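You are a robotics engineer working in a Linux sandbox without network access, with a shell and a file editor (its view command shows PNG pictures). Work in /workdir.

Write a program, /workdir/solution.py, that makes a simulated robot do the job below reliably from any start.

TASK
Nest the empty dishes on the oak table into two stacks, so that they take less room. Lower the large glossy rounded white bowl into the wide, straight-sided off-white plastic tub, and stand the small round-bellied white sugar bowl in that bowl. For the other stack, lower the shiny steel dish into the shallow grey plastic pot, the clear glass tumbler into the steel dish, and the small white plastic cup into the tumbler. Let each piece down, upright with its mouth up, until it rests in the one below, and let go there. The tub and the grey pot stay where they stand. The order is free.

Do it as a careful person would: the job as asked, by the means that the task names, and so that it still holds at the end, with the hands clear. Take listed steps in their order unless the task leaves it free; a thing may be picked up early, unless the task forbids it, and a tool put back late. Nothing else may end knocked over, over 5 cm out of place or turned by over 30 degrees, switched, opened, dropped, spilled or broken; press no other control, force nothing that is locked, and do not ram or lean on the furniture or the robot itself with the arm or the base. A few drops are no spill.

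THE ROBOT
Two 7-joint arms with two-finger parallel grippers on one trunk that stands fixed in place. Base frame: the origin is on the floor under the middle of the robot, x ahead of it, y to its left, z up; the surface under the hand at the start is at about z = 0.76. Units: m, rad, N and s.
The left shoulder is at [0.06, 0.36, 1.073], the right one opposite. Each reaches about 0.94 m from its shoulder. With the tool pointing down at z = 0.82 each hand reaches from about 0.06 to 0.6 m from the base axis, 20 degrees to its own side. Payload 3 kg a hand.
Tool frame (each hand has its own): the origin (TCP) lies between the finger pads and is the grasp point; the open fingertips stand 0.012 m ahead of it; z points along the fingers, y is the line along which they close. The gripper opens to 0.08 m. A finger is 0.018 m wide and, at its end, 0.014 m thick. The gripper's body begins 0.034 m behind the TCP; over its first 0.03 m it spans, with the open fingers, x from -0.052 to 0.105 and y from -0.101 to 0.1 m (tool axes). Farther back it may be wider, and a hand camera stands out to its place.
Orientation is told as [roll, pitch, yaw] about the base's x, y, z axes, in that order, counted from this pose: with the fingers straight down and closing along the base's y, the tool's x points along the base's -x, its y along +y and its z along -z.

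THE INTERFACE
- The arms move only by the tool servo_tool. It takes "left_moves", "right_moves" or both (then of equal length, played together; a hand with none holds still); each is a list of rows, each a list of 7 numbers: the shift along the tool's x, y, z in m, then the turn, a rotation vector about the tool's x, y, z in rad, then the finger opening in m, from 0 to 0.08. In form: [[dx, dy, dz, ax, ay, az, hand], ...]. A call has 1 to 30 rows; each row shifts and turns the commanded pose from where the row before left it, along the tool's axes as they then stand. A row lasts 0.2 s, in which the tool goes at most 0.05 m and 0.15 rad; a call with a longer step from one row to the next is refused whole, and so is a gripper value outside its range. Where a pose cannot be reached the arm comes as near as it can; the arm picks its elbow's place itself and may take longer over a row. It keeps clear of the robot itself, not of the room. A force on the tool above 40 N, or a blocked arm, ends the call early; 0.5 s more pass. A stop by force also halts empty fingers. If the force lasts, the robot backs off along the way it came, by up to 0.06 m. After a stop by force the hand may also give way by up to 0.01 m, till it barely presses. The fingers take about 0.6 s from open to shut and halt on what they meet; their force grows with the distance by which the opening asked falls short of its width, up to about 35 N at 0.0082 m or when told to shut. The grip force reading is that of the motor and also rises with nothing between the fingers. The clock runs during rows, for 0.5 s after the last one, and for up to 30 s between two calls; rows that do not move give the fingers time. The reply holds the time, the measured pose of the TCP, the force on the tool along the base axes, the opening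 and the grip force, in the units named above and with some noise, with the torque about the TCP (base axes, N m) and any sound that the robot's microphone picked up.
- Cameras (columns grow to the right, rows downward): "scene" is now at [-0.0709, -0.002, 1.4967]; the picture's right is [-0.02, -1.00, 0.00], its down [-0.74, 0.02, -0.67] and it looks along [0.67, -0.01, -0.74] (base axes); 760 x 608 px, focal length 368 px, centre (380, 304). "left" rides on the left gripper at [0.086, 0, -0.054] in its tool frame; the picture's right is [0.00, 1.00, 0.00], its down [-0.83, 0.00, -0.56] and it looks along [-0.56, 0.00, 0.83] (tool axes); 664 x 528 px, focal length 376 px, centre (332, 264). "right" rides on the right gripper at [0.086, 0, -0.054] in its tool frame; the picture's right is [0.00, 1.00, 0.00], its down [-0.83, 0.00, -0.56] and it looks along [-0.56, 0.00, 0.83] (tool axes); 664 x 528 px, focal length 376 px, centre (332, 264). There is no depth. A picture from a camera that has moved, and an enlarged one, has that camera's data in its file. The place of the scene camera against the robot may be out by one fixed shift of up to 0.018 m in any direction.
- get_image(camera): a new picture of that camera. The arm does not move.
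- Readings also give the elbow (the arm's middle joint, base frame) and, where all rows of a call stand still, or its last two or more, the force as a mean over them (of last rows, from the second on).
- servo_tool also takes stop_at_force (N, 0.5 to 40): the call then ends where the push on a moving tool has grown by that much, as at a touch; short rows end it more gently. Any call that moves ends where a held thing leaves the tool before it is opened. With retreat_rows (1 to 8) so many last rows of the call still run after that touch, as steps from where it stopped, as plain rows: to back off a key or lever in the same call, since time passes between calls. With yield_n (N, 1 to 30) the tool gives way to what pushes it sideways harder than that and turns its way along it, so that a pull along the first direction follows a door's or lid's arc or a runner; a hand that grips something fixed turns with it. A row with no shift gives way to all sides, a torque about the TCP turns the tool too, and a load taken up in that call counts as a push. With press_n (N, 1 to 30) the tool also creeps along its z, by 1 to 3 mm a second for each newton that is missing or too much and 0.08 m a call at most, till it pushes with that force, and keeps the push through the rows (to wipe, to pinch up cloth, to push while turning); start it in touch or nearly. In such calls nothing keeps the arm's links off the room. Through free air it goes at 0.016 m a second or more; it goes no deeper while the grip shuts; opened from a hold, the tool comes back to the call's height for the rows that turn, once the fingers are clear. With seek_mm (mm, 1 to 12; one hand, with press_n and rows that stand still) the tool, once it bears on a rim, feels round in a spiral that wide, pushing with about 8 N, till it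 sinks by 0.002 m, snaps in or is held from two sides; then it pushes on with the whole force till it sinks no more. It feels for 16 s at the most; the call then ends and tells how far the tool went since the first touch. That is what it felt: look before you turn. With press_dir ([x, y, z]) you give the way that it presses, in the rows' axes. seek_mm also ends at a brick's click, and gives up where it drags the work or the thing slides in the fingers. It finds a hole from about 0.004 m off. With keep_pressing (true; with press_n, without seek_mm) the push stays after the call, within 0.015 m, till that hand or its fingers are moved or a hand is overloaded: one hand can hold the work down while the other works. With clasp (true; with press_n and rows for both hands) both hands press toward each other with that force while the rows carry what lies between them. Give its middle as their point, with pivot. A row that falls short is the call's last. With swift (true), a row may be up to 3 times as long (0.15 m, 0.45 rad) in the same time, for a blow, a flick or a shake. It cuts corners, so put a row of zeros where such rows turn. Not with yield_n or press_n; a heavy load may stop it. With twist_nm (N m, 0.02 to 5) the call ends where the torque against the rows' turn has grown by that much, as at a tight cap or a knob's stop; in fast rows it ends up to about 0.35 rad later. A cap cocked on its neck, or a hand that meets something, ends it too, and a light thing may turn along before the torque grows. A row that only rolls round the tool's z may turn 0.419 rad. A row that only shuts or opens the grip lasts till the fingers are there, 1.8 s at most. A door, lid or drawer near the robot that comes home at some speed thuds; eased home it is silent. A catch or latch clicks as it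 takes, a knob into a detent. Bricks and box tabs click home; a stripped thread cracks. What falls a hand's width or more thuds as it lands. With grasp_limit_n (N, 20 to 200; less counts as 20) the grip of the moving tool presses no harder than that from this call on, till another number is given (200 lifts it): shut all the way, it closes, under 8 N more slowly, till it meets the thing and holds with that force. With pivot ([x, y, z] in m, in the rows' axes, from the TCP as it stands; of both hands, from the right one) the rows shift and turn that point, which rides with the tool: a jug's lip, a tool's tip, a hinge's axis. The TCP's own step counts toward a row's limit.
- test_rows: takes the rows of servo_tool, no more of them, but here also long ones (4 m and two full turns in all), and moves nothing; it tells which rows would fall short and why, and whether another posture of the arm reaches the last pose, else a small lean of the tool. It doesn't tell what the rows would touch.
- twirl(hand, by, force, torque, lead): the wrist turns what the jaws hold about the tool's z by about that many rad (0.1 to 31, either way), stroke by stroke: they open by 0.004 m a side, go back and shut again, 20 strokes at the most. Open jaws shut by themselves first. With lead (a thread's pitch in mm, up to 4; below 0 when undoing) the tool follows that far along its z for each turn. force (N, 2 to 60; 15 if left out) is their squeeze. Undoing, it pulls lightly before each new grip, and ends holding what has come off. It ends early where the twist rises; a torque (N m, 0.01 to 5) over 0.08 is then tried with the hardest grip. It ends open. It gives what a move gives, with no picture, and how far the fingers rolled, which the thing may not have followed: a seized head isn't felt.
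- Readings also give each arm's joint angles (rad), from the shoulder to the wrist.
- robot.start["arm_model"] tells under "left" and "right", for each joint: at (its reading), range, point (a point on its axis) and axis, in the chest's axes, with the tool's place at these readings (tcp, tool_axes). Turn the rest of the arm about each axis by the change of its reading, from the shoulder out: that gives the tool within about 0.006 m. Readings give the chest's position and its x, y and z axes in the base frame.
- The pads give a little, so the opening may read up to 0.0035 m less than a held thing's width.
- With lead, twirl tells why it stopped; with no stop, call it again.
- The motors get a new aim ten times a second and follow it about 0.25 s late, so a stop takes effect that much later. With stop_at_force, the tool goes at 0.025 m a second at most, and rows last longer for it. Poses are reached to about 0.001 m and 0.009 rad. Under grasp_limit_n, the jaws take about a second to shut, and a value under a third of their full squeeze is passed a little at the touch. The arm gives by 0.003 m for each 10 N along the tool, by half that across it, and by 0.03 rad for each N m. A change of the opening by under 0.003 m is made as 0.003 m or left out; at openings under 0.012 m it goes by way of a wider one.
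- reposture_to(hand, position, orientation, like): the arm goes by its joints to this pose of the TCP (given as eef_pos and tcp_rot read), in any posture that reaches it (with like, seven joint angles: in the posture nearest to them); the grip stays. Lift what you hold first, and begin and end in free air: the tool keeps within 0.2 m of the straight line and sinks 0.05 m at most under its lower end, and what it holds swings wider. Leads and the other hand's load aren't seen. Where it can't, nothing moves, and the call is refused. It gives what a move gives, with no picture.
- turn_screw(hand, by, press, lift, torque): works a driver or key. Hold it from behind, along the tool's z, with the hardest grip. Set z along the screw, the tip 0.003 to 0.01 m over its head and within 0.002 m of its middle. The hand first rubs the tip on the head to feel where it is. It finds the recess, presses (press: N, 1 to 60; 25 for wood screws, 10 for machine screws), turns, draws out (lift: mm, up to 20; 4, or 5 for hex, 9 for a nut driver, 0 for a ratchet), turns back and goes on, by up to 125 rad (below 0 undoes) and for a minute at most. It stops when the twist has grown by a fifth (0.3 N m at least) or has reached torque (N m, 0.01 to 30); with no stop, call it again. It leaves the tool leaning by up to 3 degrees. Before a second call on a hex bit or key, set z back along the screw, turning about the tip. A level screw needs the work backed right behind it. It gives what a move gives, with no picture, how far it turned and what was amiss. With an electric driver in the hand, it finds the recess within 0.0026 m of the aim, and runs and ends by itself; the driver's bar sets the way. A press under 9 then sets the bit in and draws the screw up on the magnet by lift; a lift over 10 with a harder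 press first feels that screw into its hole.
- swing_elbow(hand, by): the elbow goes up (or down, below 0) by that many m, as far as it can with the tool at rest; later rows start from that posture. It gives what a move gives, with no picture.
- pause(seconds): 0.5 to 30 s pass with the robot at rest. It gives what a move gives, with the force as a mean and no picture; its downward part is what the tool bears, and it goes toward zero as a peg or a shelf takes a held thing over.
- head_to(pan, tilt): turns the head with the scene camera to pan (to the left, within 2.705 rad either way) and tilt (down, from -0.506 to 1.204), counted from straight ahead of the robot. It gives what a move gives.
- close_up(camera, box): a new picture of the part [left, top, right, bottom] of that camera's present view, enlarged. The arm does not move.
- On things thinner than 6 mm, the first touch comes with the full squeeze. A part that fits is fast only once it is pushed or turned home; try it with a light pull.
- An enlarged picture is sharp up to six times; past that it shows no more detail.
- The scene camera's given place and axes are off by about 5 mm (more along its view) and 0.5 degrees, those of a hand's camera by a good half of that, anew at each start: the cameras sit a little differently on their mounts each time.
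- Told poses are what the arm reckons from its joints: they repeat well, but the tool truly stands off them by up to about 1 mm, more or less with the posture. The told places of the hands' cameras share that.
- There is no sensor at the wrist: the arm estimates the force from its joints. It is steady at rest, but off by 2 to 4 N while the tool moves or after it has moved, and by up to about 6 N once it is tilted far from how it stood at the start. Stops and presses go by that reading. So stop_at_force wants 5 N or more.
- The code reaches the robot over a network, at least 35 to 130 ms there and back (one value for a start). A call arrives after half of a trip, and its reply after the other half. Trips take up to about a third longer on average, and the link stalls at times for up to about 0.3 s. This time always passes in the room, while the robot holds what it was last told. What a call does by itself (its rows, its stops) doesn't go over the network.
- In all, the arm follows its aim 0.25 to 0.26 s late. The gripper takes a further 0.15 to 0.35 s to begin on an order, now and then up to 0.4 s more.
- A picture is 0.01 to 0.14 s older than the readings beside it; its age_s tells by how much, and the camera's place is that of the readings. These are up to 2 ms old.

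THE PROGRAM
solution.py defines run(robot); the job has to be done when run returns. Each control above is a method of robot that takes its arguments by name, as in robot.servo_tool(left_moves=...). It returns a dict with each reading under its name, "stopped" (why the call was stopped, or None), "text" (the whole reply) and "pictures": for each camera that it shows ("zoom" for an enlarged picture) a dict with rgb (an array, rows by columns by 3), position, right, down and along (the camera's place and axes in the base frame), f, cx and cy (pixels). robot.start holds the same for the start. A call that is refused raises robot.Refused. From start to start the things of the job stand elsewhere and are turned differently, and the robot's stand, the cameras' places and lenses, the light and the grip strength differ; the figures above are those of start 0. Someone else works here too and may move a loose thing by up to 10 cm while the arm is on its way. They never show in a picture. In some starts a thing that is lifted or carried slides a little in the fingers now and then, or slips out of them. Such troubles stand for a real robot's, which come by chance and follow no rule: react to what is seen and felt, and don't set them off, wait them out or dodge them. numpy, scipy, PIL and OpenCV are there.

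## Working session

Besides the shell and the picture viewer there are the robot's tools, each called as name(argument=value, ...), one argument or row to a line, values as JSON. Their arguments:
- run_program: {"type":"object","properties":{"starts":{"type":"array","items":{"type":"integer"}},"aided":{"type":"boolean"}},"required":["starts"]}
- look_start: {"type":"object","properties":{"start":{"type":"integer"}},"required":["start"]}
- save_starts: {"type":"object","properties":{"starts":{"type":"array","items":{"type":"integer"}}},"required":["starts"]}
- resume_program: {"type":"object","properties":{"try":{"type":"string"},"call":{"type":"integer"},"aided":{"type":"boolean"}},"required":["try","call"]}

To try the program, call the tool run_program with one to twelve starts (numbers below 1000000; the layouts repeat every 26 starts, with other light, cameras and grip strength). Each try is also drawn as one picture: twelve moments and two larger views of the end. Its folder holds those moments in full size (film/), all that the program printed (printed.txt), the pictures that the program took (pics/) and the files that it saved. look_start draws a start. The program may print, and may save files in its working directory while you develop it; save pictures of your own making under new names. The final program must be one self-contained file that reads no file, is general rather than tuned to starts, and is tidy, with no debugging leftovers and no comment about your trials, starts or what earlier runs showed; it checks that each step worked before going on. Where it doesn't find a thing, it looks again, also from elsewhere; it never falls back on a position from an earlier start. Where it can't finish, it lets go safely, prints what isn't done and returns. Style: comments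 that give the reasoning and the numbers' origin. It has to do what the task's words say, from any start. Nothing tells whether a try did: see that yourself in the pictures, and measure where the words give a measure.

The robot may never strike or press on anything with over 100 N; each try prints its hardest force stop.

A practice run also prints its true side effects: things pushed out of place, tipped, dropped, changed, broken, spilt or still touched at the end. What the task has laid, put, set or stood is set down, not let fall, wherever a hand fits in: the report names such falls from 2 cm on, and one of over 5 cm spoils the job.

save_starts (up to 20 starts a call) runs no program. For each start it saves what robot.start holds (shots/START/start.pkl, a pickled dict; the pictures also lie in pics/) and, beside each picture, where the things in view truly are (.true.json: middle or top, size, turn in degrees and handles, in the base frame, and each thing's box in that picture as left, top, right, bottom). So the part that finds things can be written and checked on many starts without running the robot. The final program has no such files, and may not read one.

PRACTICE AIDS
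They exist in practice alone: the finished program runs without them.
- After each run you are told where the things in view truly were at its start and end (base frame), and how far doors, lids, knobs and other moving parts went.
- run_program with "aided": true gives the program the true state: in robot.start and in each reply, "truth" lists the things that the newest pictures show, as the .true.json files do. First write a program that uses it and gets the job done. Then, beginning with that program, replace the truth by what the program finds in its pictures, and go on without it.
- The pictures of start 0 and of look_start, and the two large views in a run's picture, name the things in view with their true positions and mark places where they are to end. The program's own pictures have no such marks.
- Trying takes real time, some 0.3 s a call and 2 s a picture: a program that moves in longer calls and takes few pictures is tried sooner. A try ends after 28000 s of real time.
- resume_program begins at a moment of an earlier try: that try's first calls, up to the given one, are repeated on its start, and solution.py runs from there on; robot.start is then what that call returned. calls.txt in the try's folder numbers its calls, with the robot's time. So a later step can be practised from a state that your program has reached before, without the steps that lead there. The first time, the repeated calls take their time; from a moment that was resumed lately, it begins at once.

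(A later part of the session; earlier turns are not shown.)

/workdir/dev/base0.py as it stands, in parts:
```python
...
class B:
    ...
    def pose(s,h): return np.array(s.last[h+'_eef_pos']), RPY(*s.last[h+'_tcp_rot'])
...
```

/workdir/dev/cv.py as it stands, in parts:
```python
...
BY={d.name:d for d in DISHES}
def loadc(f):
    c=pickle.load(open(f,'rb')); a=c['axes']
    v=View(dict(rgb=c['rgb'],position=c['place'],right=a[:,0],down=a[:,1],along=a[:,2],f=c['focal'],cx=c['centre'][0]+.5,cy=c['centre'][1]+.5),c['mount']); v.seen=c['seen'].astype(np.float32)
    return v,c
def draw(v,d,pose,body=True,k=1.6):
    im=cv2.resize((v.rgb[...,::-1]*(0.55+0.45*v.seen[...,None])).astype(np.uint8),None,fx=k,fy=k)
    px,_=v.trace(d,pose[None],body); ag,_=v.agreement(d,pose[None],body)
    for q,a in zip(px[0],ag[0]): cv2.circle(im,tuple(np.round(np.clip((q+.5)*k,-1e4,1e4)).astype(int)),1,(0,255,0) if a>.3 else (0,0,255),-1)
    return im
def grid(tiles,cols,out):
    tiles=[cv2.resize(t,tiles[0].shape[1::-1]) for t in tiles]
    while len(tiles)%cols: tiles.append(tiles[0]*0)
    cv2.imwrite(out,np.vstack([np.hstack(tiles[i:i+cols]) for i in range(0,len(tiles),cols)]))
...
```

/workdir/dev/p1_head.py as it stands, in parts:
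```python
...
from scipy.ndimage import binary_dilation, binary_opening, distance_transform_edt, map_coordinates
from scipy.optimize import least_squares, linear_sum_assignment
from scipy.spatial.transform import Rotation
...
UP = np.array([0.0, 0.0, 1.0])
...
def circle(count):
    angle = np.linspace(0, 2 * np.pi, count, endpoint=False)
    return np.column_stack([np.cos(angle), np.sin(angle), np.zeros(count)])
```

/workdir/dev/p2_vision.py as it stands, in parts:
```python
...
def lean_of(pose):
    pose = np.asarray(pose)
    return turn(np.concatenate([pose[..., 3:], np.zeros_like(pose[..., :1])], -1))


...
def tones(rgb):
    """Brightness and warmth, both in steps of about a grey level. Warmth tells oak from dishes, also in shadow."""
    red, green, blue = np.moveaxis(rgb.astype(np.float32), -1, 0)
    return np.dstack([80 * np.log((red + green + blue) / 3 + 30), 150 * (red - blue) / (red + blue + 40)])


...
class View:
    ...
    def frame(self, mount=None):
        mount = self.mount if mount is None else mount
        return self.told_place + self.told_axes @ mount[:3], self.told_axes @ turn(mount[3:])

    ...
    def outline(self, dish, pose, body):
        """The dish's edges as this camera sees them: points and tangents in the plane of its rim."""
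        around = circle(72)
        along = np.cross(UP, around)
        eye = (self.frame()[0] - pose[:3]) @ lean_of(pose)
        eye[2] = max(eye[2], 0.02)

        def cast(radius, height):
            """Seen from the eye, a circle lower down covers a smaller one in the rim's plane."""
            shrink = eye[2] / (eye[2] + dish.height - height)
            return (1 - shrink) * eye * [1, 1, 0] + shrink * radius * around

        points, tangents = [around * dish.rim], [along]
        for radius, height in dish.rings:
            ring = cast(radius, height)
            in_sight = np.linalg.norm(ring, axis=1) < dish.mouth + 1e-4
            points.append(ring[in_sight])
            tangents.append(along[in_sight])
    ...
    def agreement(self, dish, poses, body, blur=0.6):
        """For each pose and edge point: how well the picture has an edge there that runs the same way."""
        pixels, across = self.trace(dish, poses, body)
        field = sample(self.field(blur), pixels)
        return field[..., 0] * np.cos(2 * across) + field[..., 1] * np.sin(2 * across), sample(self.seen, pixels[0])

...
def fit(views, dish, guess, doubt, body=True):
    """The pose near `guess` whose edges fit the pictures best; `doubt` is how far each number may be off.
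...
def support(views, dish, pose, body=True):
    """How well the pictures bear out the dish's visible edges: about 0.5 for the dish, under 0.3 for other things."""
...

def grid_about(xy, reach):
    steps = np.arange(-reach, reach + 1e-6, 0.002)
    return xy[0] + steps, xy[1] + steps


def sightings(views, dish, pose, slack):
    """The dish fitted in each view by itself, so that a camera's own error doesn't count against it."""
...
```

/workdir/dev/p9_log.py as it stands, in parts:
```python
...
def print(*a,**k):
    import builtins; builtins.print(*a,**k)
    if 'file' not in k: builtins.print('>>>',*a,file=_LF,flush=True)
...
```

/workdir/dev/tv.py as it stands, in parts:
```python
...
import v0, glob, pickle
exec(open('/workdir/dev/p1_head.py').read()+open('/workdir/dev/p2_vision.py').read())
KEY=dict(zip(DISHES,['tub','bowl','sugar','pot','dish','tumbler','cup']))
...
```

```bash
cd /workdir; cat dev/p5_plan.py
```

```text
# ---------------------------------------------------------------- choosing the hand, the grip and the way

HIGH = 0.97      # with the tool here, the whole hand clears the tallest thing (0.92 m) however it leans
PARK = np.array([0.40, 0.45, 1.17, 0.0, 0.25, 0.0])      # the left hand's; out of the scene camera's way
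PINCH_LEAN = 0.135      # the slope of the bowl's wall
# The underside of the gripper's body in the tool's axes: palm, cable block and camera, then the arm's last link.
HAND = np.vstack([[[x, y, z] for x in np.linspace(*xs, 5) for y in np.linspace(-half, half, count)] for xs, half, count, z in
                  (((-0.03, 0.03), 0.102, 11, -0.034), ((-0.054, -0.03), 0.017, 3, -0.046), ((0.03, 0.11), 0.022, 3, -0.046))]
                 + [0.075 * circle(16) - 0.11 * UP])
FINGERS = np.array([[x, side * y, z] for x in (-0.01, 0.01) for side in (-1, 1) for y, z in ((0.034, 0.012), (0.047, -0.026))])


def mirrored(pose, side):
    return pose * [1, SIDE[side], 1, SIDE[side], 1, SIDE[side]]


def gripping(dish, pose, angles):
    """The tool's pose that holds a dish, for the tool's roll, pitch and yaw.

    The nested dishes leave no room for fingers between them, so the small ones are held from inside, by spreading
    the fingers with their tips 0.015 m below the rim. The bowl is too wide for that and is pinched by its wall.
    """
    angles = np.asarray(angles, float)
    roll, pitch, yaw = np.moveaxis(angles, -1, 0)[..., None]
    axes = axes_of(np.concatenate([0 * angles, angles], -1))
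    if dish is BOWL:
        inward = np.sign(roll) * np.concatenate([-np.sin(yaw), np.cos(yaw), 0 * yaw], -1)
        offset = -0.0807 * inward - 0.008 * UP
    else:
        # The pads' middle, 0.0045 m ahead of the TCP, goes on the dish's axis; a leaning pad's upper corner stays
        # out of the dish, as the finger widens there.
        offset = (0.005 * np.abs(np.sin(pitch)) - 0.0075) * UP - 0.0045 * axes[..., 2]
    return np.concatenate([pose[:3] + offset @ lean_of(pose).T, angles], -1)


def gate(parked, low):
    """Between the parked hand and a pose low over the table, it stays above the carton for most of the way."""
    return at_height(0.25 * parked + 0.75 * low, 1.13)


def through(stops, counts):
    """Paths through the stops (each an array of poses, one for each path), with so many steps from each to the next."""
    stops = np.broadcast_arrays(*stops)
    return np.concatenate([np.linspace(a, b, n + 1, axis=1)[:, 1:] for a, b, n in zip(stops, stops[1:], counts)], 1)


def placed(points, poses):
    """Points given in the tool's axes, with the tool at these poses."""
    return poses[..., None, :3] + points @ np.swapaxes(axes_of(poses), -1, -2)


def want_of(room, ample, least):
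    """A cost that is 0 with ample room, grows as room gets scarce, and forbids less than the least."""
    return np.where(room < least, np.inf, np.clip((ample - room) / (ample - least), 0, 1) ** 2)


@dataclass
class Route:
    arm: Arm
    take: np.ndarray      # the tool's roll, pitch and yaw where it takes the dish
    yaw: float            # its yaw where it sets the dish down
    lift: float           # how high the dish's foot is carried
    cost: float


def route_costs(arm, table, dish, paths):
    """What speaks against each path: joints near their ends, and little room round the hand and the wrist."""
    margin, skeleton = arm.rehearse(paths)
    own = next(stack[:stack.index(dish) + 1] for stack in STACKS if dish in stack)
    hand = placed(HAND, paths)
    # The forearm and the wrist are about 0.065 m thick round the line from the elbow to 0.2 m behind the tool.
    links = np.concatenate([np.linspace(skeleton[:, :, 3], skeleton[:, :, 4], 5, axis=2), placed(-0.2 * UP[None], paths)], 2)
    room = np.minimum(table.room(hand, own).min((1, 2)), table.room(links).min((1, 2)) - 0.065)
    if dish is BOWL:
        room = np.minimum(room, table.room(placed(FINGERS, paths), own).min((1, 2)))
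    snug = table.room(hand, [dish], clutter=False).min((1, 2))      # over the bowl, the palm has only 0.009 m
    return want_of(margin, 0.5, 0.06) + 2 * want_of(room, 0.04, 0.006) + want_of(snug, 0.009, 0.005)


def routes(arm, table, dish, start, goal):
    """Ways for this hand to take a dish at `start` and set it down at `goal`, best first."""
    # Leaning the tool adds up to 0.09 m to the reach; the lean has to stay while the dish is held.
    leans = [(roll, pitch) for roll in ((-PINCH_LEAN, PINCH_LEAN) if dish is BOWL else (0,))
             for pitch in ((0, -0.2, 0.2) if dish is BOWL else (0, -0.2, 0.2, -0.38, 0.38, -0.55, 0.55))]
    yaws = np.arange(-4.0, 3.01, 0.2)
    angles = np.array([[*lean, yaw] for lean in leans for yaw in yaws])
    ends = []
    for pose in (start, goal):
        low = gripping(dish, pose, angles)
        ends.append(route_costs(arm, table, dish, through([arm.pose, gate(arm.pose, low), at_height(low, HIGH), low], (9, 3, 2))))
        ends[-1] = ends[-1].reshape(len(leans), -1) + 0.02 * np.abs(yaws)
    pairs = ends[0][:, :, None] + ends[1][:, None] + 0.05 * np.abs(yaws[:, None] - yaws)
    pairs += 2 * np.abs(np.array(leans)[:, 1, None, None])
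    best = [index for index in zip(*np.unravel_index(np.argsort(pairs, None)[:120], pairs.shape)) if pairs[index] < np.inf]
    if not best:
        return []
    lift = carrying_height(table, dish, start, goal)
    found = [Route(arm, np.r_[leans[lean], yaws[first]], yaws[last], lift + more, pairs[lean, first, last] + 10 * more)
             for lean, first, last in best for more in (0, 0.04)]
    stops = np.array([route_stops(route, dish, start, goal) for route in found])
    paths = through(np.moveaxis(stops, 1, 0), (9, 3, 2, 2, 14, 2, 2))
    for route, stop, path, cost in zip(found, stops, paths, route_costs(arm, table, dish, paths)):
        load = (body_of(dish, start) - stop[3, :3]) @ axes_of(stop[3])
        route.cost += cost + want_of(table.room(placed(load, path[17:30]), [dish]).min(), 0.02, 0.01)
    return sorted((route for route in found if route.cost < np.inf), key=lambda route: route.cost)


def carrying_height(table, dish, start, goal):
    """How high the dish's foot has to pass to clear everything by 0.025 m: no higher, in case it slips."""
    lifts = np.arange(start[2] - dish.height + 0.025, 0.97, 0.005)
    load = np.vstack([body_of(dish, standing(dish, xy, 0)) for xy in np.linspace(start[:2], goal[:2], 20)[1:]])
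    room = table.room(load + lifts[:, None, None] * UP, [dish]).min(1)
    return lifts[np.argmax(room > min(0.025, room.max() - 0.002))]


def route_stops(route, dish, start, goal):
    """The tool's poses: parked, on its way, high over the dish, holding it, lifted, over the goal, down there, and high again."""
    take, give = gripping(dish, start, route.take), gripping(dish, goal, np.r_[route.take[:2], route.yaw])
    carry = take[2] + route.lift - (start[2] - dish.height)
    return [route.arm.pose, gate(route.arm.pose, take), at_height(take, HIGH), take, at_height(take, carry),
            at_height(give, carry), give, at_height(give, HIGH)]


def best_route(arms, table, dish, start, goal):
    found = sorted((route for arm in arms for route in routes(arm, table, dish, start, goal)), key=lambda route: route.cost)
    for route in found[:40:4]:
        stops = [stop[None] for stop in route_stops(route, dish, start, goal)]
        if route.arm.can_follow(np.vstack([route.arm.pose, through(stops, (8, 3, 1, 1, 12, 1, 1))[0]])):
            return route
    return None


def route_to_nest(arms, table, dish):
    """The route to the dish's seat, or else to a free spot from where there is one; and that spot, if any.

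    A far dish is only reached with a leaning tool or by the other hand, and has to be taken anew on the way.
    """
    start, seat = table.poses[dish], table.seat(dish)
    route = best_route(arms, table, dish, start, seat)
    if route:
        return route, None
    # Both hands reach best about 0.55 m ahead of the trunk.
    spots = sorted(table.free_spots(dish),
                   key=lambda spot: np.hypot(spot[0] - 0.55, spot[1]) + 0.3 * np.linalg.norm(spot[:2] - start[:2]))
    for spot in spots[:24:3]:
        route = best_route(arms, table, dish, start, spot)
        if route and best_route(arms, table, dish, spot, seat):
            return route, spot
    raise Setback(f"no hand can take the {dish.name} to the {BELOW[dish].name}")
```

```bash
cd /workdir; cat dev/p6_job.py dev/p9_log.py
```

```text
# ---------------------------------------------------------------- the job

# Where the left hand looks from (the right one mirrors it): parked, over the near side, across, and over the far side.
OUTLOOKS = np.array([PARK, [0.38, 0.20, 1.17, 0, 0.4, 0.1], [0.60, 0.20, 1.17, 0, 0.3, -1.4], [0.67, 0.14, 1.17, 0, 0.25, 0.1]])
SURE = 0.29      # the least support that counts as having seen a dish
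TOUCH = 6        # N; the force reading is off by up to 4 N while the tool moves


class Job:
    def __init__(self, robot):
        self.robot = robot
        self.arms = [Arm(robot, side) for side in SIDE]
        self.mounts = {name: np.zeros(6) for name in MOUNT_DOUBT}
        self.table = Table()
        self.surveys = 0

    def run(self):
        self.robot.head_to(pan=0.0, tilt=0.85)
        for _ in range(8):
            try:
                for arm in self.arms:
                    self.park(arm)
                self.survey()
                if not self.undone():
                    return
                for dish in self.undone():
                    if dish in self.table.poses and self.in_place(BELOW[dish]):
                        self.nest(dish)
            except Setback as setback:
                print(f"Looking again: {setback}.")

    def undone(self):
        return [dish for dish in BELOW if dish not in self.table.nested]

    def in_place(self, dish):
        return dish in self.table.nested or dish not in BELOW and dish in self.table.poses

    # Looking

    def hand_view(self, arm, scale=1.0):
        picture = self.robot.get_image(camera=arm.side)["pictures"][arm.side]
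        return View(picture, self.mounts[arm.side], finger_solids(arm.pose[:3], axes_of(arm.pose), arm.opening), scale)

    def scene_view(self):
        """The part of the table within the arms' reach, enlarged."""
        whole = View(self.robot.get_image(camera="scene")["pictures"]["scene"], np.zeros(6))
        corners = whole.project(np.array([[x, y, TABLE + z] for x in (0.3, 1.0) for y in (-0.56, 0.56) for z in (0, 0.1)]))
        box = np.r_[corners.min(0) - 5, corners.max(0) + 25].clip(0, whole.tones.shape[1::-1] * 2)
        picture = self.robot.close_up(camera="scene", box=box.astype(int).tolist())["pictures"]["zoom"]
        return View(picture, self.mounts["scene"])

    def confirm(self, views, dish, guess, doubt):
        """The dish's pose if it is seen near the guess, else None. A nested dish shows only its mouth."""
        body = dish not in self.table.nested
        pose = fit(views, dish, guess, np.array(doubt), body)
        return pose if support(views, dish, pose, body) > SURE else None

    def survey(self):
        """Looks over the whole table from the head and both hands; each time from slightly other places."""
        table, views = self.table, []
        shift = np.array([0.03, 0.04, 0, 0, 0, 0.3]) * (0, 1, -1)[self.surveys % 3]
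        self.surveys += 1
        scene = self.scene_view()
        for arm in self.arms:
            for outlook in OUTLOOKS:
                arm.move(mirrored(outlook + shift, arm.side))
                views.append(self.hand_view(arm))
            self.park(arm)
        near = (0.004, 0.004, 0.002, 0.02, 0.02)
        for stack in STACKS:
            # The top of a stack vouches for the dishes under it.
            built = [dish for dish in stack if self.in_place(dish)]
            for group in [built] * bool(built) + [[dish] for dish in stack if dish in table.poses and dish not in built]:
                if self.confirm(views + [scene], group[-1], table.poses[group[-1]], near) is None:
                    for dish in group:
                        del table.poses[dish]
                        table.nested.discard(dish)
        self.search(scene, views, [dish for dish in DISHES if dish not in table.poses])
        for dish in self.undone():
            if self.in_place(BELOW[dish]):
                table.nested.add(dish)
                pose = self.confirm(views + [scene], dish, table.seat(dish), near)
                if pose is not None and self.seated(dish, pose):
                    table.poses[dish] = pose
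                else:
                    table.nested.discard(dish)
        table.map_clutter(scene, views)

    def search(self, scene, views, dishes):
        """Finds dishes anywhere on the top; each place goes to the dish that fits it best."""
        xs, ys = np.arange(0.15, 1.02, 0.002), np.arange(-0.62, 0.62, 0.002)
        offers, seen = [], {}
        for dish in dishes:
            for peak in rim_peaks(views, dish, TABLE + dish.height, xs, ys, 4):
                found = sightings(views, dish, peak, 0.004)
                if found:
                    pose = standing(dish, np.median([own for _, own, _, _ in found], axis=0))
                    found += sightings([scene], dish, pose, 0.012)
                    _, _, supports, shown = zip(*found)
                    offers.append((np.dot(supports, shown) / (sum(shown) + 0.3), dish, pose, found))
        for score, dish, pose, found in sorted(offers, key=lambda offer: -offer[0]):
            if score > SURE and dish not in seen and self.table.room(pose[:3] - dish.height * UP, clutter=False) > 0.5 * dish.rim:
                seen[dish] = pose, [sighting for sighting in found if sighting[2] > SURE]
                self.table.poses[dish] = pose
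        if len(seen) >= 4:      # fewer dishes don't pin the cameras down
            poses = calibrate(self.mounts, seen)
            for dish, pose in poses.items():
                seen[dish] = pose, [sighting for sighting in sightings(views + [scene], dish, pose, 0.0015) if sighting[2] > SURE]
            self.table.poses.update(calibrate(self.mounts, seen))

    def seated(self, dish, pose):
        """Whether a dish stands upright, in the middle of the one below and down in it."""
        miss = pose - self.table.seat(dish)
        return np.hypot(*miss[:2]) < 0.015 and abs(miss[2]) < dish.play and np.hypot(*miss[3:]) < 0.12

    # Handling

    def park(self, arm):
        """Straight up from wherever the hand is, then back to its side."""
        parked = mirrored(PARK, arm.side)
        if np.abs(arm.pose - parked).max() > 0.02:
            if arm.pose[2] < HIGH - 0.01:
                arm.move(at_height(arm.pose, HIGH), 0.02)
            if arm.pose[2] < 1.12:
                arm.move(gate(parked, arm.pose))
            arm.move(parked)

    def nest(self, dish):
        for _ in range(3):
            route, spot = route_to_nest(self.arms, self.table, dish)
            origin = self.take(route, dish)
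            try:
                self.carry(route, dish, origin, spot)
            except Setback:
                self.put_back(route.arm, dish, origin, route)
                raise
            self.let_go(route.arm, dish, spot)
            self.park(route.arm)
            if spot is None:
                return

    def take(self, route, dish):
        """Grips the dish and returns the tool's pose there. It looks before each stage, as the dish may be moved."""
        arm, table = route.arm, self.table
        arm.grip(dish.loose)
        grip = gripping(dish, table.poses[dish], route.take)
        arm.move(gate(arm.pose, grip))
        arm.move(at_height(grip, HIGH))
        for over in (0.025, 0.0, None):      # at 0.025 m the fingertips are still above the rim
            pose = self.confirm([self.hand_view(arm, 0.6)], dish, table.poses[dish], (0.003, 0.003, 0.001, 0, 0))
            if pose is None:
                raise Setback(f"the {dish.name} isn't where it was")
            if over is not None:
                table.poses[dish] = np.r_[pose[:2], table.poses[dish][2:]]
                grip = gripping(dish, table.poses[dish], route.take)
                if np.hypot(*(grip - arm.pose)[:2]) > 0.003:
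                    arm.move(at_height(grip, arm.pose[2]), 0.02)
                if arm.move(at_height(grip, grip[2] + over), 0.01, TOUCH + 2):
                    raise Setback(f"the hand touched something on its way down to the {dish.name}")
        arm.grip(dish.tight)
        if not self.holds(arm, dish):
            arm.grip(dish.loose)
            raise Setback(f"the fingers missed the {dish.name}")
        return grip

    def holds(self, arm, dish):
        """Fingers that hold something stop short of the opening asked."""
        return 0.0015 < abs(arm.opening - dish.tight) < abs(dish.loose - dish.tight) - 0.005

    def carry(self, route, dish, origin, spot):
        """Takes the dish to its seat, or to a spot on the top, and lowers it until it rests there."""
        arm, table = route.arm, self.table
        start, goal = table.poses[dish], table.seat(dish) if spot is None else spot
        load = (start[:3] - origin[:3]) @ axes_of(origin)
        for stop, pace in zip(route_stops(route, dish, start, goal)[4:6], (0.015, 0.03)):
            arm.move(stop, pace)
            if not self.holds(arm, dish):
                raise Setback(f"the {dish.name} slipped out")
        # The dish may sit askew in the fingers. Seen in one picture with its seat, the camera's own error drops out.
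        view = self.hand_view(arm, 0.6)
        slack = 0.007 if dish is BOWL else 0.003
        held = self.confirm([view], dish, np.r_[arm.pose[:3] + axes_of(arm.pose) @ load, 0, 0], (slack, slack, 0.003, 0.04, 0.04))
        if held is None:
            raise Setback(f"the {dish.name} has shifted in the fingers")
        if spot is None:
            below = BELOW[dish]
            pose = self.confirm([view.without([body_of(dish, held, 0.001)])], below, table.poses[below], (0.002, 0.002, 0, 0, 0))
            if pose is None:
                raise Setback(f"the {below.name} isn't where it was")
            table.poses[below] = pose
            goal = table.seat(dish)
        level = lean_of(held).T if np.hypot(*held[3:]) > 0.035 else np.eye(3)      # less is the picture's own scatter
        angles = Rotation.from_matrix(level @ axes_of(arm.pose) * [-1, 1, -1]).as_euler("xyz")
        angles[2] += 2 * np.pi * np.round((arm.pose[5] - angles[2]) / (2 * np.pi))
        rest = np.r_[goal[:3] + level @ (arm.pose[:3] - held[:3]), angles]
        arm.move(at_height(rest, arm.pose[2]), 0.01)
        self.lower(arm, dish, rest)

    def lower(self, arm, dish, rest):
        """Lets the dish down until it bears on something, which has to be at the depth of its seat."""
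        touched = arm.move(at_height(rest, rest[2] + dish.play), 0.01, TOUCH)
        if not touched:
            touched = arm.move(at_height(rest, rest[2] - dish.play - 0.004), 0.002, TOUCH)
        if not touched or arm.pose[2] > rest[2] + dish.play:
            raise Setback(f"the {dish.name} didn't come to rest at the right depth")

    def put_back(self, arm, dish, origin, route):
        """Sets a dish that couldn't be placed down where it came from, so that the hand is free to look."""
        if self.holds(arm, dish):
            height = origin[2] + route.lift - (self.table.poses[dish][2] - dish.height)
            arm.move(at_height(arm.pose, height), 0.015)
            arm.move(at_height(origin, height), 0.03)
            arm.move(at_height(origin, origin[2] - 0.01), 0.003, TOUCH)
        arm.grip(dish.loose)

    def let_go(self, arm, dish, spot):
        """Frees the fingers, draws them out, and checks from above how the dish stands."""
        table = self.table
        arm.grip(dish.loose)
        table.poses[dish] = table.seat(dish) if spot is None else spot
        if spot is None:
            table.nested.add(dish)
        arm.move(at_height(arm.pose, HIGH), 0.02)
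        pose = self.confirm([self.hand_view(arm, 0.6)], dish, table.poses[dish], (0.004, 0.004, dish.play / 2, 0.03, 0.03))
        if pose is None or spot is None and not self.seated(dish, pose):
            raise Setback(f"the {dish.name} doesn't stand as it should")
        table.poses[dish] = np.r_[pose[:2], pose[2] if dish is BOWL else table.poses[dish][2], 0, 0]


def run(robot):
    job = Job(robot)
    job.run()
    for dish in job.undone():
        print(f"Not done: the {dish.name} isn't in the {BELOW[dish].name}.")


# ---- development logging (not part of the final program)
import pickle, time as _time
_TN={TUB:'plastic tub',BOWL:'bowl',SUGAR:'sugar bowl',POT:'plastic pot',STEEL:'coin dish',TUMBLER:'tumbler',CUP:'plastic cup'}
_S={'truth':{}, 'n':0, 't':0, 'last':{}}
np.set_printoptions(precision=4,suppress=True,linewidth=200)
class _Rob:
    Refused=None
    def __init__(s,r): s._r=r; s.start=r.start; s.Refused=r.Refused
    def __getattr__(s,k):
        f=getattr(s._r,k)
        def g(**kw):
            r=f(**kw); _S['n']+=1; _S['t']=r.get('t',_S['t']); _S['last']=r
            if k in('get_image','close_up'):
                for x in r.get('truth') or []:
                    if 'centre' in x: _S['truth'][x['name']]=(x,_S['n'])
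                    elif x['name']=='white tub': _S['truth']['plastic tub']=(dict(centre=[*x['top'][:2],x['top'][2]-.003+.0375],tilt=0),_S['n'])
                    elif x['name']=='shelf lid': _S['truth']['plastic pot']=(dict(centre=[*x['top'][:2],x['top'][2]-.004+.02],tilt=0),_S['n'])
            return r
        return g
def _err(d,p):
    x,n=_S['truth'].get(_TN[d],(None,0))
    if x is None: return ''
    c=p[:3]-lean_of(p)@UP*d.height/2
    return 'err %s tilt %.1f/%s%s'%(np.round((c-x['centre'])*1e3,1),np.degrees(np.hypot(*p[3:])),x['tilt'],'' if n==_S['n'] else ' (old)')
_LF=open('log.txt','w')
def _log(*a): print('[%d %.0fs]'%(_S['n'],_S['t']),*a,flush=True,file=_LF)
def print(*a,**k):
    import builtins; builtins.print(*a,**k)
    if 'file' not in k: builtins.print('>>>',*a,file=_LF,flush=True)
_confirm=Job.confirm
def _c(self,views,dish,guess,doubt):
    body=dish not in self.table.nested
    p=fit(views,dish,guess,np.array(doubt),body); out=_confirm(self,views,dish,guess,doubt)
    _log('  confirm',dish.name,len(views),'sup %.2f'%support(views,dish,p,body),'shown %.2f'%views[0].shown(dish,p),'d',np.round((p-guess)*1e3,1),_err(dish,p),'' if out is not None else 'NO')
    if len(views)==1:
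        v=views[0]; pickle.dump(dict(rgb=v.rgb,seen=v.seen>0,place=v.told_place,axes=v.told_axes,focal=v.focal,centre=v.centre,mount=v.mount.copy(),dish=dish.name,guess=guess,doubt=doubt,body=body,pose=p,truth=_S['truth'].get(_TN[dish])),open('c%03d_%s.pkl'%(_S['n'],dish.name.split()[0]),'wb'))
    return out
Job.confirm=_c
_survey=Job.survey
def _s(self):
    _survey(self); _log('survey',{k:np.round(v*1e3).astype(int).tolist() for k,v in self.mounts.items()},'nested',[d.name for d in self.table.nested],'missing',[d.name for d in DISHES if d not in self.table.poses])
    for d,p in self.table.poses.items(): _log('   ',d.name,p[:3],_err(d,p))
    pickle.dump(dict(h=self.table.height,inland=self.table.inland,poses={d.name:p for d,p in self.table.poses.items()}),open('map%d.pkl'%self.surveys,'wb'))
Job.survey=_s
_move=Arm.move
def _m(self,goal,pace=0.04,touch=None):
    try: out=_move(self,goal,pace,touch)
    except Setback: _log('  MOVE FAILED',goal,self.pose,self.joints,_S['last']['text'][:200]); raise
    r=_S['last']
    if goal[2]<1.1: _log('  move',self.side[0],np.round(goal,3),'off',np.round((self.pose-goal)[:3]*1e3,1),'F',r[self.side+'_force'],'op',self.opening,'TOUCH' if out else '')
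    return out
Arm.move=_m
_grip=Arm.grip
def _g(self,o): _grip(self,o); _log('  grip',o,'->',self.opening,_S['last'][self.side+'_grasp_force'],'F',_S['last'][self.side+'_force'])
Arm.grip=_g
_rtn=route_to_nest
def route_to_nest(arms,table,dish):
    t=_time.process_time(); r,spot=_rtn(arms,table,dish)
    _log('ROUTE',dish.name,r.arm.side,r.take,'%.1f lift %.3f cost %.2f'%(r.yaw,r.lift,r.cost),spot,'%.1fs'%(_time.process_time()-t),r.arm.joints); return r,spot
_run=run
def run(robot): _run(_Rob(robot))
```

```bash
cd /workdir; cat dev/cv.py; ls runs/009_start203; sed -n 1,60p runs/009_start203/printed.txt | cut -c1-220
```

```text
import sys,time,pickle,glob; sys.path.insert(0,'/workdir/dev')
exec(''.join(open(f'/workdir/dev/{f}.py').read() for f in ('p1_head','p2_vision')))
BY={d.name:d for d in DISHES}
def loadc(f):
    c=pickle.load(open(f,'rb')); a=c['axes']
    v=View(dict(rgb=c['rgb'],position=c['place'],right=a[:,0],down=a[:,1],along=a[:,2],f=c['focal'],cx=c['centre'][0]+.5,cy=c['centre'][1]+.5),c['mount']); v.seen=c['seen'].astype(np.float32)
    return v,c
def draw(v,d,pose,body=True,k=1.6):
    im=cv2.resize((v.rgb[...,::-1]*(0.55+0.45*v.seen[...,None])).astype(np.uint8),None,fx=k,fy=k)
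    px,_=v.trace(d,pose[None],body); ag,_=v.agreement(d,pose[None],body)
    for q,a in zip(px[0],ag[0]): cv2.circle(im,tuple(np.round(np.clip((q+.5)*k,-1e4,1e4)).astype(int)),1,(0,255,0) if a>.3 else (0,0,255),-1)
    return im
def grid(tiles,cols,out):
    tiles=[cv2.resize(t,tiles[0].shape[1::-1]) for t in tiles]
    while len(tiles)%cols: tiles.append(tiles[0]*0)
    cv2.imwrite(out,np.vstack([np.hstack(tiles[i:i+cols]) for i in range(0,len(tiles),cols)]))
if __name__=='__main__':
    T=[]
    for f in sys.argv[2:]:
        v,c=loadc(f); im=draw(v,BY[c['dish']],c['pose'],c['body'],1.2); cv2.putText(im,f[-24:],(2,14),0,.5,(255,255,0)); T.append(im)
    grid(T,int(sys.argv[1]),'/workdir/pics/a.png')
c029_bowl.pkl
c031_bowl.pkl
c033_bowl.pkl
c037_bowl.pkl
c070_bowl.pkl
c073_bowl.pkl
c101_bowl.pkl
c103_bowl.pkl
c105_bowl.pkl
c109_bowl.pkl
c142_bowl.pkl
c144_bowl.pkl
c146_bowl.pkl
c150_bowl.pkl
c183_bowl.pkl
c186_bowl.pkl
c188_bowl.pkl
c192_bowl.pkl
c225_bowl.pkl
c227_bowl.pkl
c229_bowl.pkl
c233_bowl.pkl
c266_bowl.pkl
c268_bowl.pkl
c270_bowl.pkl
c274_bowl.pkl
c307_bowl.pkl
c310_bowl.pkl
c312_bowl.pkl
c316_bowl.pkl
calls.txt
film
film.png
map1.pkl
map2.pkl
map3.pkl
map4.pkl
map5.pkl
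map6.pkl
map7.pkl
map8.pkl
pics
printed.txt
solution.py
[24 36s]   confirm bowl 9 sup 0.15 shown 0.00 d [-11.6   6.9  -8.3 -30.3  38.4] err [-255.  -285.     9.7] tilt 2.8/0 (old) NO
[24 36s]   confirm steel dish 9 sup 0.23 shown 0.44 d [  0.7  -1.1  -4.7 -41.  -30.4] err [ -17.2 -167.6   -0.9] tilt 2.9/0 (old) NO
[24 36s] survey {'scene': [9, 2, 23, -1, 1, 0], 'left': [1, -1, -5, -2, 9, -4], 'right': [1, -2, -4, 1, -1, -2]} nested [] missing []
[24 36s]     bowl [ 0.7728 -0.1502  0.85  ] err [ 0.8 -0.2 -0. ] tilt 0.0/0 (old)
[24 36s]     tub [ 0.5303 -0.4406  0.835 ] err [ 1.3 -0.6  0. ] tilt 0.0/0 (old)
[24 36s]     grey pot [0.5685 0.0062 0.8   ] err [0.5 0.2 0. ] tilt 0.0/0 (old)
[24 36s]     steel dish [0.5877 0.1725 0.7955] err [ 0.7  0.5 -0.3] tilt 0.0/0 (old)
[24 36s]     sugar bowl [0.8803 0.0162 0.825 ] err [1.3 0.2 0.5] tilt 0.0/0 (old)
[24 36s]     cup [0.3517 0.1752 0.85  ] err [ 0.7  0.2 -0. ] tilt 0.0/0 (old)
[24 36s]     tumbler [0.3777 0.3214 0.852 ] err [ 0.7  0.4 -0. ] tilt 0.0/0 (old)
[25 36s] ROUTE bowl right [-0.135  0.     0.2  ] 0.0 lift 0.930 cost 0.28 None 1.0s [-0.002 -0.504 -0.183  2.276 -0.122  1.609 -0.143]
[26 49s]   grip 0.04 -> 0.0401 0.1 F [-1.8, -1.1, -0.8]
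[28 54s]   move r [ 0.757 -0.071  0.97  -0.135  0.     0.2  ] off [-0.2 -0.9 -0.2] F [-1.5, -0.3, -1.0] op 0.0401 
[29 54s]   confirm bowl 1 sup 0.57 shown 1.00 d [-0.6 -0.1  1.3 -0.   0. ] err [ 0.2 -0.3  1.3] tilt 0.0/0 
[30 59s]   move r [ 0.756 -0.071  0.867 -0.135  0.     0.2  ] off [ 0.4 -0.7  0.7] F [-0.8, -0.2, -0.3] op 0.0401 
[31 59s]   confirm bowl 1 sup 0.50 shown 0.46 d [-0.3 -0.4  1.6  0.   0. ] err [-0.  -0.8  1.6] tilt 0.0/0 
[32 61s]   move r [ 0.756 -0.072  0.842 -0.135  0.     0.2  ] off [0.3 0.3 0. ] F [-1.7, -2.3, -0.5] op 0.0401 
[33 61s]   confirm bowl 1 sup 0.38 shown 0.25 d [ 0.1  0.2  1.8 -0.   0. ] err [ 0.  -0.6  1.8] tilt 0.0/0 
[34 62s]   grip 0.0 -> 0.004 43.8 F [-1.1, -2.0, -0.1]
[35 66s]   move r [ 0.756 -0.072  1.012 -0.135  0.     0.2  ] off [-0.   0.6 -0.4] F [-0.6, -1.5, -4.8] op 0.004 
[36 69s]   move r [ 0.53  -0.36   1.012 -0.135  0.     0.   ] off [-1.1  1.1  0.4] F [-0.2, -0.9, -4.4] op 0.004 
[37 69s]   confirm bowl 1 sup 0.18 shown 0.12 d [ 6.1 -0.1  0.2 -6.2 35.8] err [-0.4 -1.8 -0.3] tilt 2.1/2 NO
[38 71s]   move r [ 0.529 -0.359  1.012 -0.136  0.    -0.002] off [0.1 0.  0.4] F [-0.4, -0.9, -4.4] op 0.004 
[39 74s]   move r [ 0.756 -0.072  1.012 -0.135  0.     0.2  ] off [ 0.2 -0.4 -0. ] F [-1.2, -1.3, -2.6] op 0.004 
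[41 88s]   move r [ 0.756 -0.072  0.832 -0.135  0.     0.2  ] off [ 0.6 -0.1 10. ] F [-1.4, -1.7, -2.7] op 0.004 TOUCH
[42 89s]   grip 0.04 -> 0.0399 0.0 F [-1.5, -0.8, -0.4]
Looking again: the bowl has shifted in the fingers.
[43 92s]   move r [ 0.757 -0.072  0.97  -0.138 -0.002  0.204] off [-0.5  0.  -0.4] F [-1.0, -1.1, -0.6] op 0.0399 
[65 127s]   confirm tub 9 sup 0.52 shown 0.00 d [-1.1  0.   1.7  0.9 -1.1] err [ 0.3 -0.5  1.7] tilt 0.1/0 (old) 
[65 127s]   confirm bowl 9 sup 0.54 shown 0.00 d [  5.3   1.2   0.8 -11.1 -10.5] err [ 0.7 -1.   0.8] tilt 0.9/0 (old) 
[65 127s]   confirm sugar bowl 9 sup 0.47 shown 0.00 d [ -1.1  -0.1   1.3  -6.9 -22.4] err [ 1.  -0.1  1.8] tilt 1.3/0 (old) 
[65 127s]   confirm grey pot 9 sup 0.47 shown 0.00 d [ 0.2 -0.   0.   5.8 -2.2] err [0.8 0.3 0. ] tilt 0.4/0 (old) 
[65 127s]   confirm steel dish 9 sup 0.48 shown 0.86 d [-0.2 -0.2 -0.2  2.6 -2. ] err [ 0.5  0.4 -0.4] tilt 0.2/0 (old) 
[65 127s]   confirm tumbler 9 sup 0.38 shown 1.00 d [ -0.1   0.2  -1.5 -27.9 -17.9] err [ 1.4 -0.7 -1.5] tilt 1.9/0 (old) 
[65 127s]   confirm cup 9 sup 0.46 shown 0.39 d [-0.1 -0.   0.9  6.5 -2.2] err [0.8 0.5 0.9] tilt 0.4/0 (old) 
[65 127s]   confirm bowl 9 sup 0.12 shown 0.00 d [-7.3  8.7 -6.   2.9  9.4] err [-254.3 -282.8   12. ] tilt 0.6/0 (old) NO
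[65 127s]   confirm steel dish 9 sup 0.23 shown 0.00 d [  2.6  -5.6   1.4  21.2 -22.3] err [ -15.5 -171.     5.2] tilt 1.8/0 (old) NO
[65 127s] survey {'scene': [9, 2, 23, -1, 1, 0], 'left': [1, -1, -5, -2, 9, -4], 'right': [1, -2, -4, 1, -1, -2]} nested [] missing []
[65 127s]     bowl [ 0.772  -0.1508  0.85  ] err [-5.  -1.8 -0. ] tilt 0.0/0 (old)
[65 127s]     tub [ 0.5303 -0.4406  0.835 ] err [ 1.3 -0.6  0. ] tilt 0.0/0 (old)
[65 127s]     grey pot [0.5685 0.0062 0.8   ] err [0.5 0.2 0. ] tilt 0.0/0 (old)
[65 127s]     steel dish [0.5877 0.1725 0.7955] err [ 0.7  0.5 -0.3] tilt 0.0/0 (old)
[65 127s]     sugar bowl [0.8803 0.0162 0.825 ] err [1.3 0.2 0.5] tilt 0.0/0 (old)
[65 127s]     cup [0.3517 0.1752 0.85  ] err [ 0.7  0.2 -0. ] tilt 0.0/0 (old)
[65 127s]     tumbler [0.3777 0.3214 0.852 ] err [ 0.7  0.4 -0. ] tilt 0.0/0 (old)
[66 127s] ROUTE bowl right [ 0.135  0.    -1.2  ] 3.0 lift 0.925 cost 0.29 None 1.0s [ 0.01  -0.506 -0.192  2.274 -0.119  1.616 -0.136]
[67 132s]   grip 0.04 -> 0.0399 0.0 F [-1.4, -2.0, 0.0]
[69 137s]   move r [ 0.697 -0.18   0.97   0.135  0.    -1.2  ] off [-0.8 -0.3  0.4] F [-1.0, -1.1, -0.9] op 0.0399 
[70 137s]   confirm bowl 1 sup 0.58 shown 1.00 d [ 5.   0.8  1.5  0.  -0. ] err [-0.1 -1.   1.5] tilt 0.0/0 
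[71 138s]   move r [ 0.702 -0.179  0.97   0.135  0.    -1.2  ] off [-0.2 -0.6 -0.5] F [-0.5, -1.7, -1.5] op 0.0399 
[72 143s]   move r [ 0.702 -0.179  0.867  0.135  0.    -1.2  ] off [ 0.4 -0.2  0. ] F [0.8, 0.2, -0.3] op 0.0399 
[73 143s]   confirm bowl 1 sup 0.00 shown 0.46 d [-3.1 -0.2 -0.3 -0.   0. ] err [70.8 -8.1 -0.3] tilt 0.0/0 NO
Looking again: the bowl isn't where it was.
[74 146s]   move r [ 0.702 -0.179  0.97   0.14  -0.007 -1.201] off [ 0.2  0.1 -0.3] F [-0.9, -0.1, -0.4] op 0.0399 
[96 180s]   confirm tub 9 sup 0.53 shown 0.00 d [-1.1  0.2  1.4  0.3 -3.7] err [ 0.4 -0.4  1.4] tilt 0.2/0 (old) 
[96 180s]   confirm bowl 9 sup 0.01 shown 0.00 d [-12.4   4.9  -3.7  -9.  -22.3] err [62.5 -3.5 -3.7] tilt 1.4/0 (old) NO
[96 180s]   confirm sugar bowl 9 sup 0.43 shown 0.00 d [ -1.5   0.1   0.6 -25.9 -66.6] err [ 2.  -0.5  1.2] tilt 4.1/0 (old) 
[96 180s]   confirm grey pot 9 sup 0.48 shown 0.25 d [-0.2 -0.2  0.3  6.6 -2.6] err [0.3 0.1 0.3] tilt 0.4/0 (old) 
[96 180s]   confirm steel dish 9 sup 0.47 shown 0.75 d [-0.2 -0.2  0.2  2.1 -2. ] err [ 0.6  0.3 -0. ] tilt 0.2/0 (old) 
[96 180s]   confirm tumbler 9 sup 0.39 shown 1.00 d [-0.  -0.2 -0.7  9.3 11.2] err [ 0.2  0.6 -0.7] tilt 0.8/0 (old) 
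```

```bash
cd /workdir; python - <<'E'
import re
p='dev/p2_vision.py'; s=open(p).read()
s=s.replace('''        around = circle(72)
        along = np.cross(UP, around)
        eye = (self.frame()[0] - pose[:3]) @ lean_of(pose)
        eye[2] = max(eye[2], 0.02)
''','''        eye = (self.frame()[0] - pose[:3]) @ lean_of(pose)
        eye[2] = max(eye[2], 0.02)
        nearest = np.hypot(np.hypot(*eye[:2]) - dish.rim, eye[2])
        around = circle(int(np.clip(dish.rim * self.focal / nearest, 72, 400)))      # a point every 6 px or so
        along = np.cross(UP, around)
''')
s=s.replace('''def grid_about(xy, reach):
    steps = np.arange(-reach, reach + 1e-6, 0.002)
    return xy[0] + steps, xy[1] + steps


''','')
open(p,'w').write(s)
p='dev/p1_head.py'; s=open(p).read()
s=s.replace('least_squares, linear_sum_assignment','least_squares'); open(p,'w').write(s)
E
cat > dev/t13.py <<'E'
import sys; sys.path.insert(0,'/workdir/dev')
from cv import *
np.set_printoptions(precision=1,suppress=True)
T=[]
for f in sys.argv[2:]:
    v,c=loadc(f); d=BY[c['dish']]; t=time.time()
    p=fit([v],d,c['guess'],np.array(c['doubt']),c['body']); t=time.time()-t
    e=''
    if c['truth']: e=(p[:3]-lean_of(p)@UP*d.height/2-c['truth'][0]['centre'])*1e3, c['truth'][0]['tilt']
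    print(f[-22:],'sup %.2f n %d'%(support([v],d,p,c['body']),v.agreement(d,p[None],c['body'])[1].sum()),'tilt',np.degrees(p[3:]),e,'%.2fs'%t)
    im=draw(v,d,p,c['body'],1.2); cv2.putText(im,f[-24:],(2,14),0,.5,(255,255,0)); T.append(im)
grid(T,int(sys.argv[1]),'/workdir/pics/a.png')
E
python dev/t13.py 3 runs/009_start203/c{029,031,033,037,109,150,192,233,274}_bowl.pkl
```

```text
start203/c029_bowl.pkl sup 0.57 n 114 tilt [-0.  0.] (array([ 0.2, -0.3,  1.4]), 0) 0.02s
start203/c031_bowl.pkl sup 0.52 n 143 tilt [-0. -0.] (array([-0.1, -0.8,  1.8]), 0) 0.05s
start203/c033_bowl.pkl sup 0.54 n 121 tilt [ 0. -0.] (array([-0.1, -0.6,  2. ]), 0) 0.06s
start203/c037_bowl.pkl sup 0.31 n 87 tilt [2.9 0.6] (array([ 0.1, -0.4, -0.2]), 2) 0.05s
start203/c109_bowl.pkl sup 0.36 n 100 tilt [0.9 0.3] (array([ 0.7,  0.2, -2.2]), 1) 0.06s
start203/c150_bowl.pkl sup 0.26 n 82 tilt [0.1 2. ] (array([-0.9, -0.9, -0.3]), 1) 0.05s
start203/c192_bowl.pkl sup 0.31 n 90 tilt [-2.5  0.8] (array([-0.6, -1.5,  2.8]), 1) 0.06s
start203/c233_bowl.pkl sup 0.28 n 101 tilt [1.2 1.1] (array([ 1.2,  0.5, -2. ]), 1) 0.06s
start203/c274_bowl.pkl sup 0.29 n 105 tilt [-1.1  2.1] (array([-0.2, -2.8, -1.5]), 1) 0.06s
```

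View /workdir/pics/a.png

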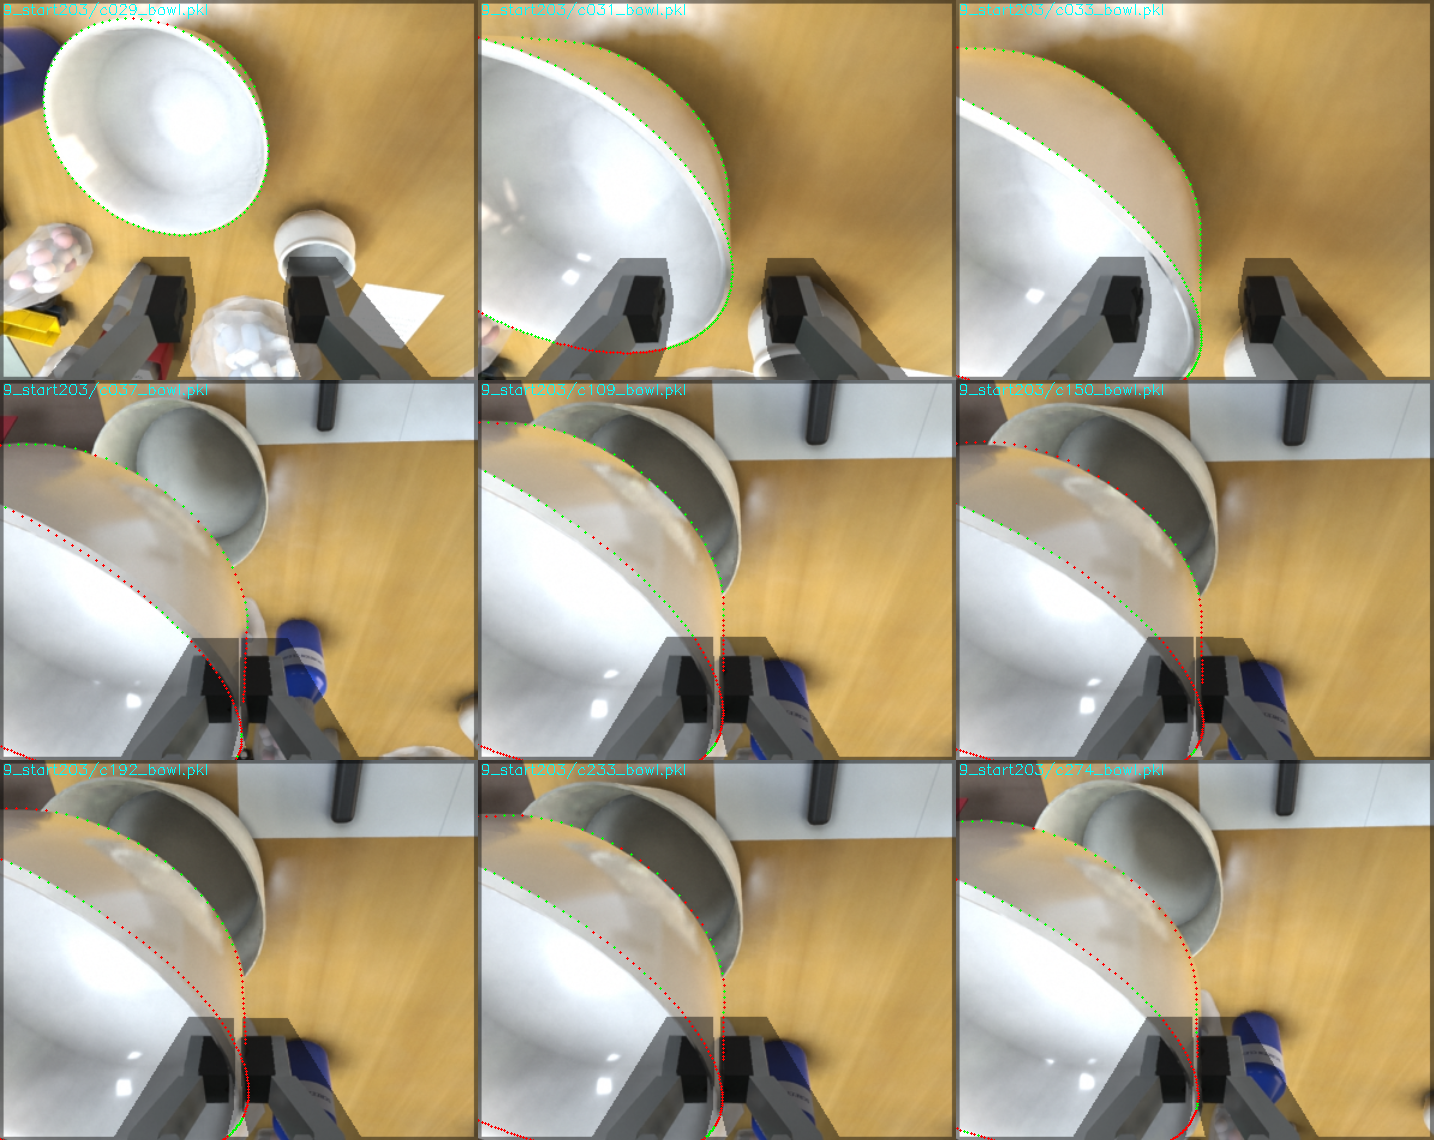

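```bash
cd /workdir; python - <<'E'
p='dev/cv.py'; s=open(p).read()
s=s.replace("def loadc(f):","def loadc(f,k=1.0):").replace("c['mount']); v.seen=c['seen'].astype(np.float32)","c['mount'],(),k); v.seen=cv2.erode(cv2.resize(c['seen'].astype(np.float32),v.tones.shape[1::-1],interpolation=cv2.INTER_NEAREST),np.ones((3,3)) if k<1 else np.ones((1,1)),borderValue=0)")
open(p,'w').write(s)
p='dev/t13.py'; s=open(p).read()
s=s.replace("v,c=loadc(f)","v,c=loadc(f,K)").replace("T=[]","T=[]; import os; K=float(os.environ.get('K',1))").replace("c['body'],1.2)","c['body'],1.2/K)")
open(p,'w').write(s)
E
for K in 0.7 0.35 0.5; do K=$K python dev/t13.py 3 runs/009_start203/c{029,031,033,037,109,150,192,233,274}_bowl.pkl; echo; done
```

```text
start203/c029_bowl.pkl sup 0.57 n 80 tilt [ 0. -0.] (array([ 0.2, -0.3,  1.3]), 0) 0.02s
start203/c031_bowl.pkl sup 0.54 n 98 tilt [0. 0.] (array([-0.1, -0.7,  1.7]), 0) 0.03s
start203/c033_bowl.pkl sup 0.55 n 83 tilt [-0. -0.] (array([ 0. , -0.7,  1.8]), 0) 0.04s
start203/c037_bowl.pkl sup 0.39 n 53 tilt [1.  2.7] (array([-1. , -1.2,  0.7]), 2) 0.04s
start203/c109_bowl.pkl sup 0.37 n 61 tilt [-1.1  0.9] (array([ 0.2, -2.5, -2. ]), 1) 0.04s
start203/c150_bowl.pkl sup 0.26 n 58 tilt [1.1 2.4] (array([ 0. ,  0.1, -2.6]), 1) 0.04s
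start203/c192_bowl.pkl sup 0.26 n 66 tilt [-0.6  0.1] (array([ 2.6, -3.4, -2.6]), 1) 0.04s
start203/c233_bowl.pkl sup 0.44 n 57 tilt [-0.5  1.1] (array([ 0.3, -0.2,  0.5]), 1) 0.04s
start203/c274_bowl.pkl sup 0.40 n 56 tilt [0.5 1.7] (array([-0.4,  0.4, -0.7]), 1) 0.04s

start203/c029_bowl.pkl sup 0.55 n 78 tilt [0. 0.] (array([ 0.5, -0.6,  0.9]), 0) 0.02s
start203/c031_bowl.pkl sup 0.55 n 48 tilt [0. 0.] (array([ 0.3, -0.8,  1. ]), 0) 0.02s
start203/c033_bowl.pkl sup 0.55 n 41 tilt [0. 0.] (array([ 0.5, -1.2,  0.8]), 0) 0.02s
start203/c037_bowl.pkl sup 0.20 n 22 tilt [0.5 0.1] (array([-0.4, -6. , -0.2]), 2) 0.02s
start203/c109_bowl.pkl sup 0.30 n 27 tilt [-0.4  0.8] (array([ 0.5, -1.8, -3. ]), 1) 0.02s
start203/c150_bowl.pkl sup 0.21 n 24 tilt [0.4 2.1] (array([-0.6, -0.5, -1.1]), 1) 0.02s
start203/c192_bowl.pkl sup 0.27 n 26 tilt [-0.3  0.9] (array([ 0.3, -1.5, -1.2]), 1) 0.02s
start203/c233_bowl.pkl sup 0.25 n 28 tilt [0.4 1.3] (array([ 0.2,  0.1, -1.1]), 1) 0.02s
start203/c274_bowl.pkl sup 0.25 n 26 tilt [2.3 0.7] (array([ 0.4,  1. , -1.4]), 1) 0.02s

start203/c029_bowl.pkl sup 0.56 n 78 tilt [ 0. -0.] (array([ 0.2, -0.3,  1.1]), 0) 0.02s
start203/c031_bowl.pkl sup 0.54 n 70 tilt [ 0. -0.] (array([ 0.1, -0.8,  1.4]), 0) 0.02s
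start203/c033_bowl.pkl sup 0.55 n 59 tilt [ 0. -0.] (array([ 0.2, -0.9,  1.4]), 0) 0.03s
start203/c037_bowl.pkl sup 0.29 n 32 tilt [1.8 0.2] (array([-0.1, -4.6, -1.1]), 2) 0.03s
start203/c109_bowl.pkl sup 0.41 n 40 tilt [-1.1  1. ] (array([ 0. , -2.5, -2.1]), 1) 0.03s
start203/c150_bowl.pkl sup 0.39 n 36 tilt [0.5 1.7] (array([ 0.7, -0.4, -1.3]), 1) 0.03s
start203/c192_bowl.pkl sup 0.42 n 43 tilt [0.4 0.5] (array([ 0.7, -0.5, -1. ]), 1) 0.03s
start203/c233_bowl.pkl sup 0.42 n 40 tilt [0.5 0.9] (array([ 1.2, -0.2, -1. ]), 1) 0.03s
start203/c274_bowl.pkl sup 0.38 n 38 tilt [3.4 0.4] (array([-0.1,  1. , -0.9]), 1) 0.03s
```

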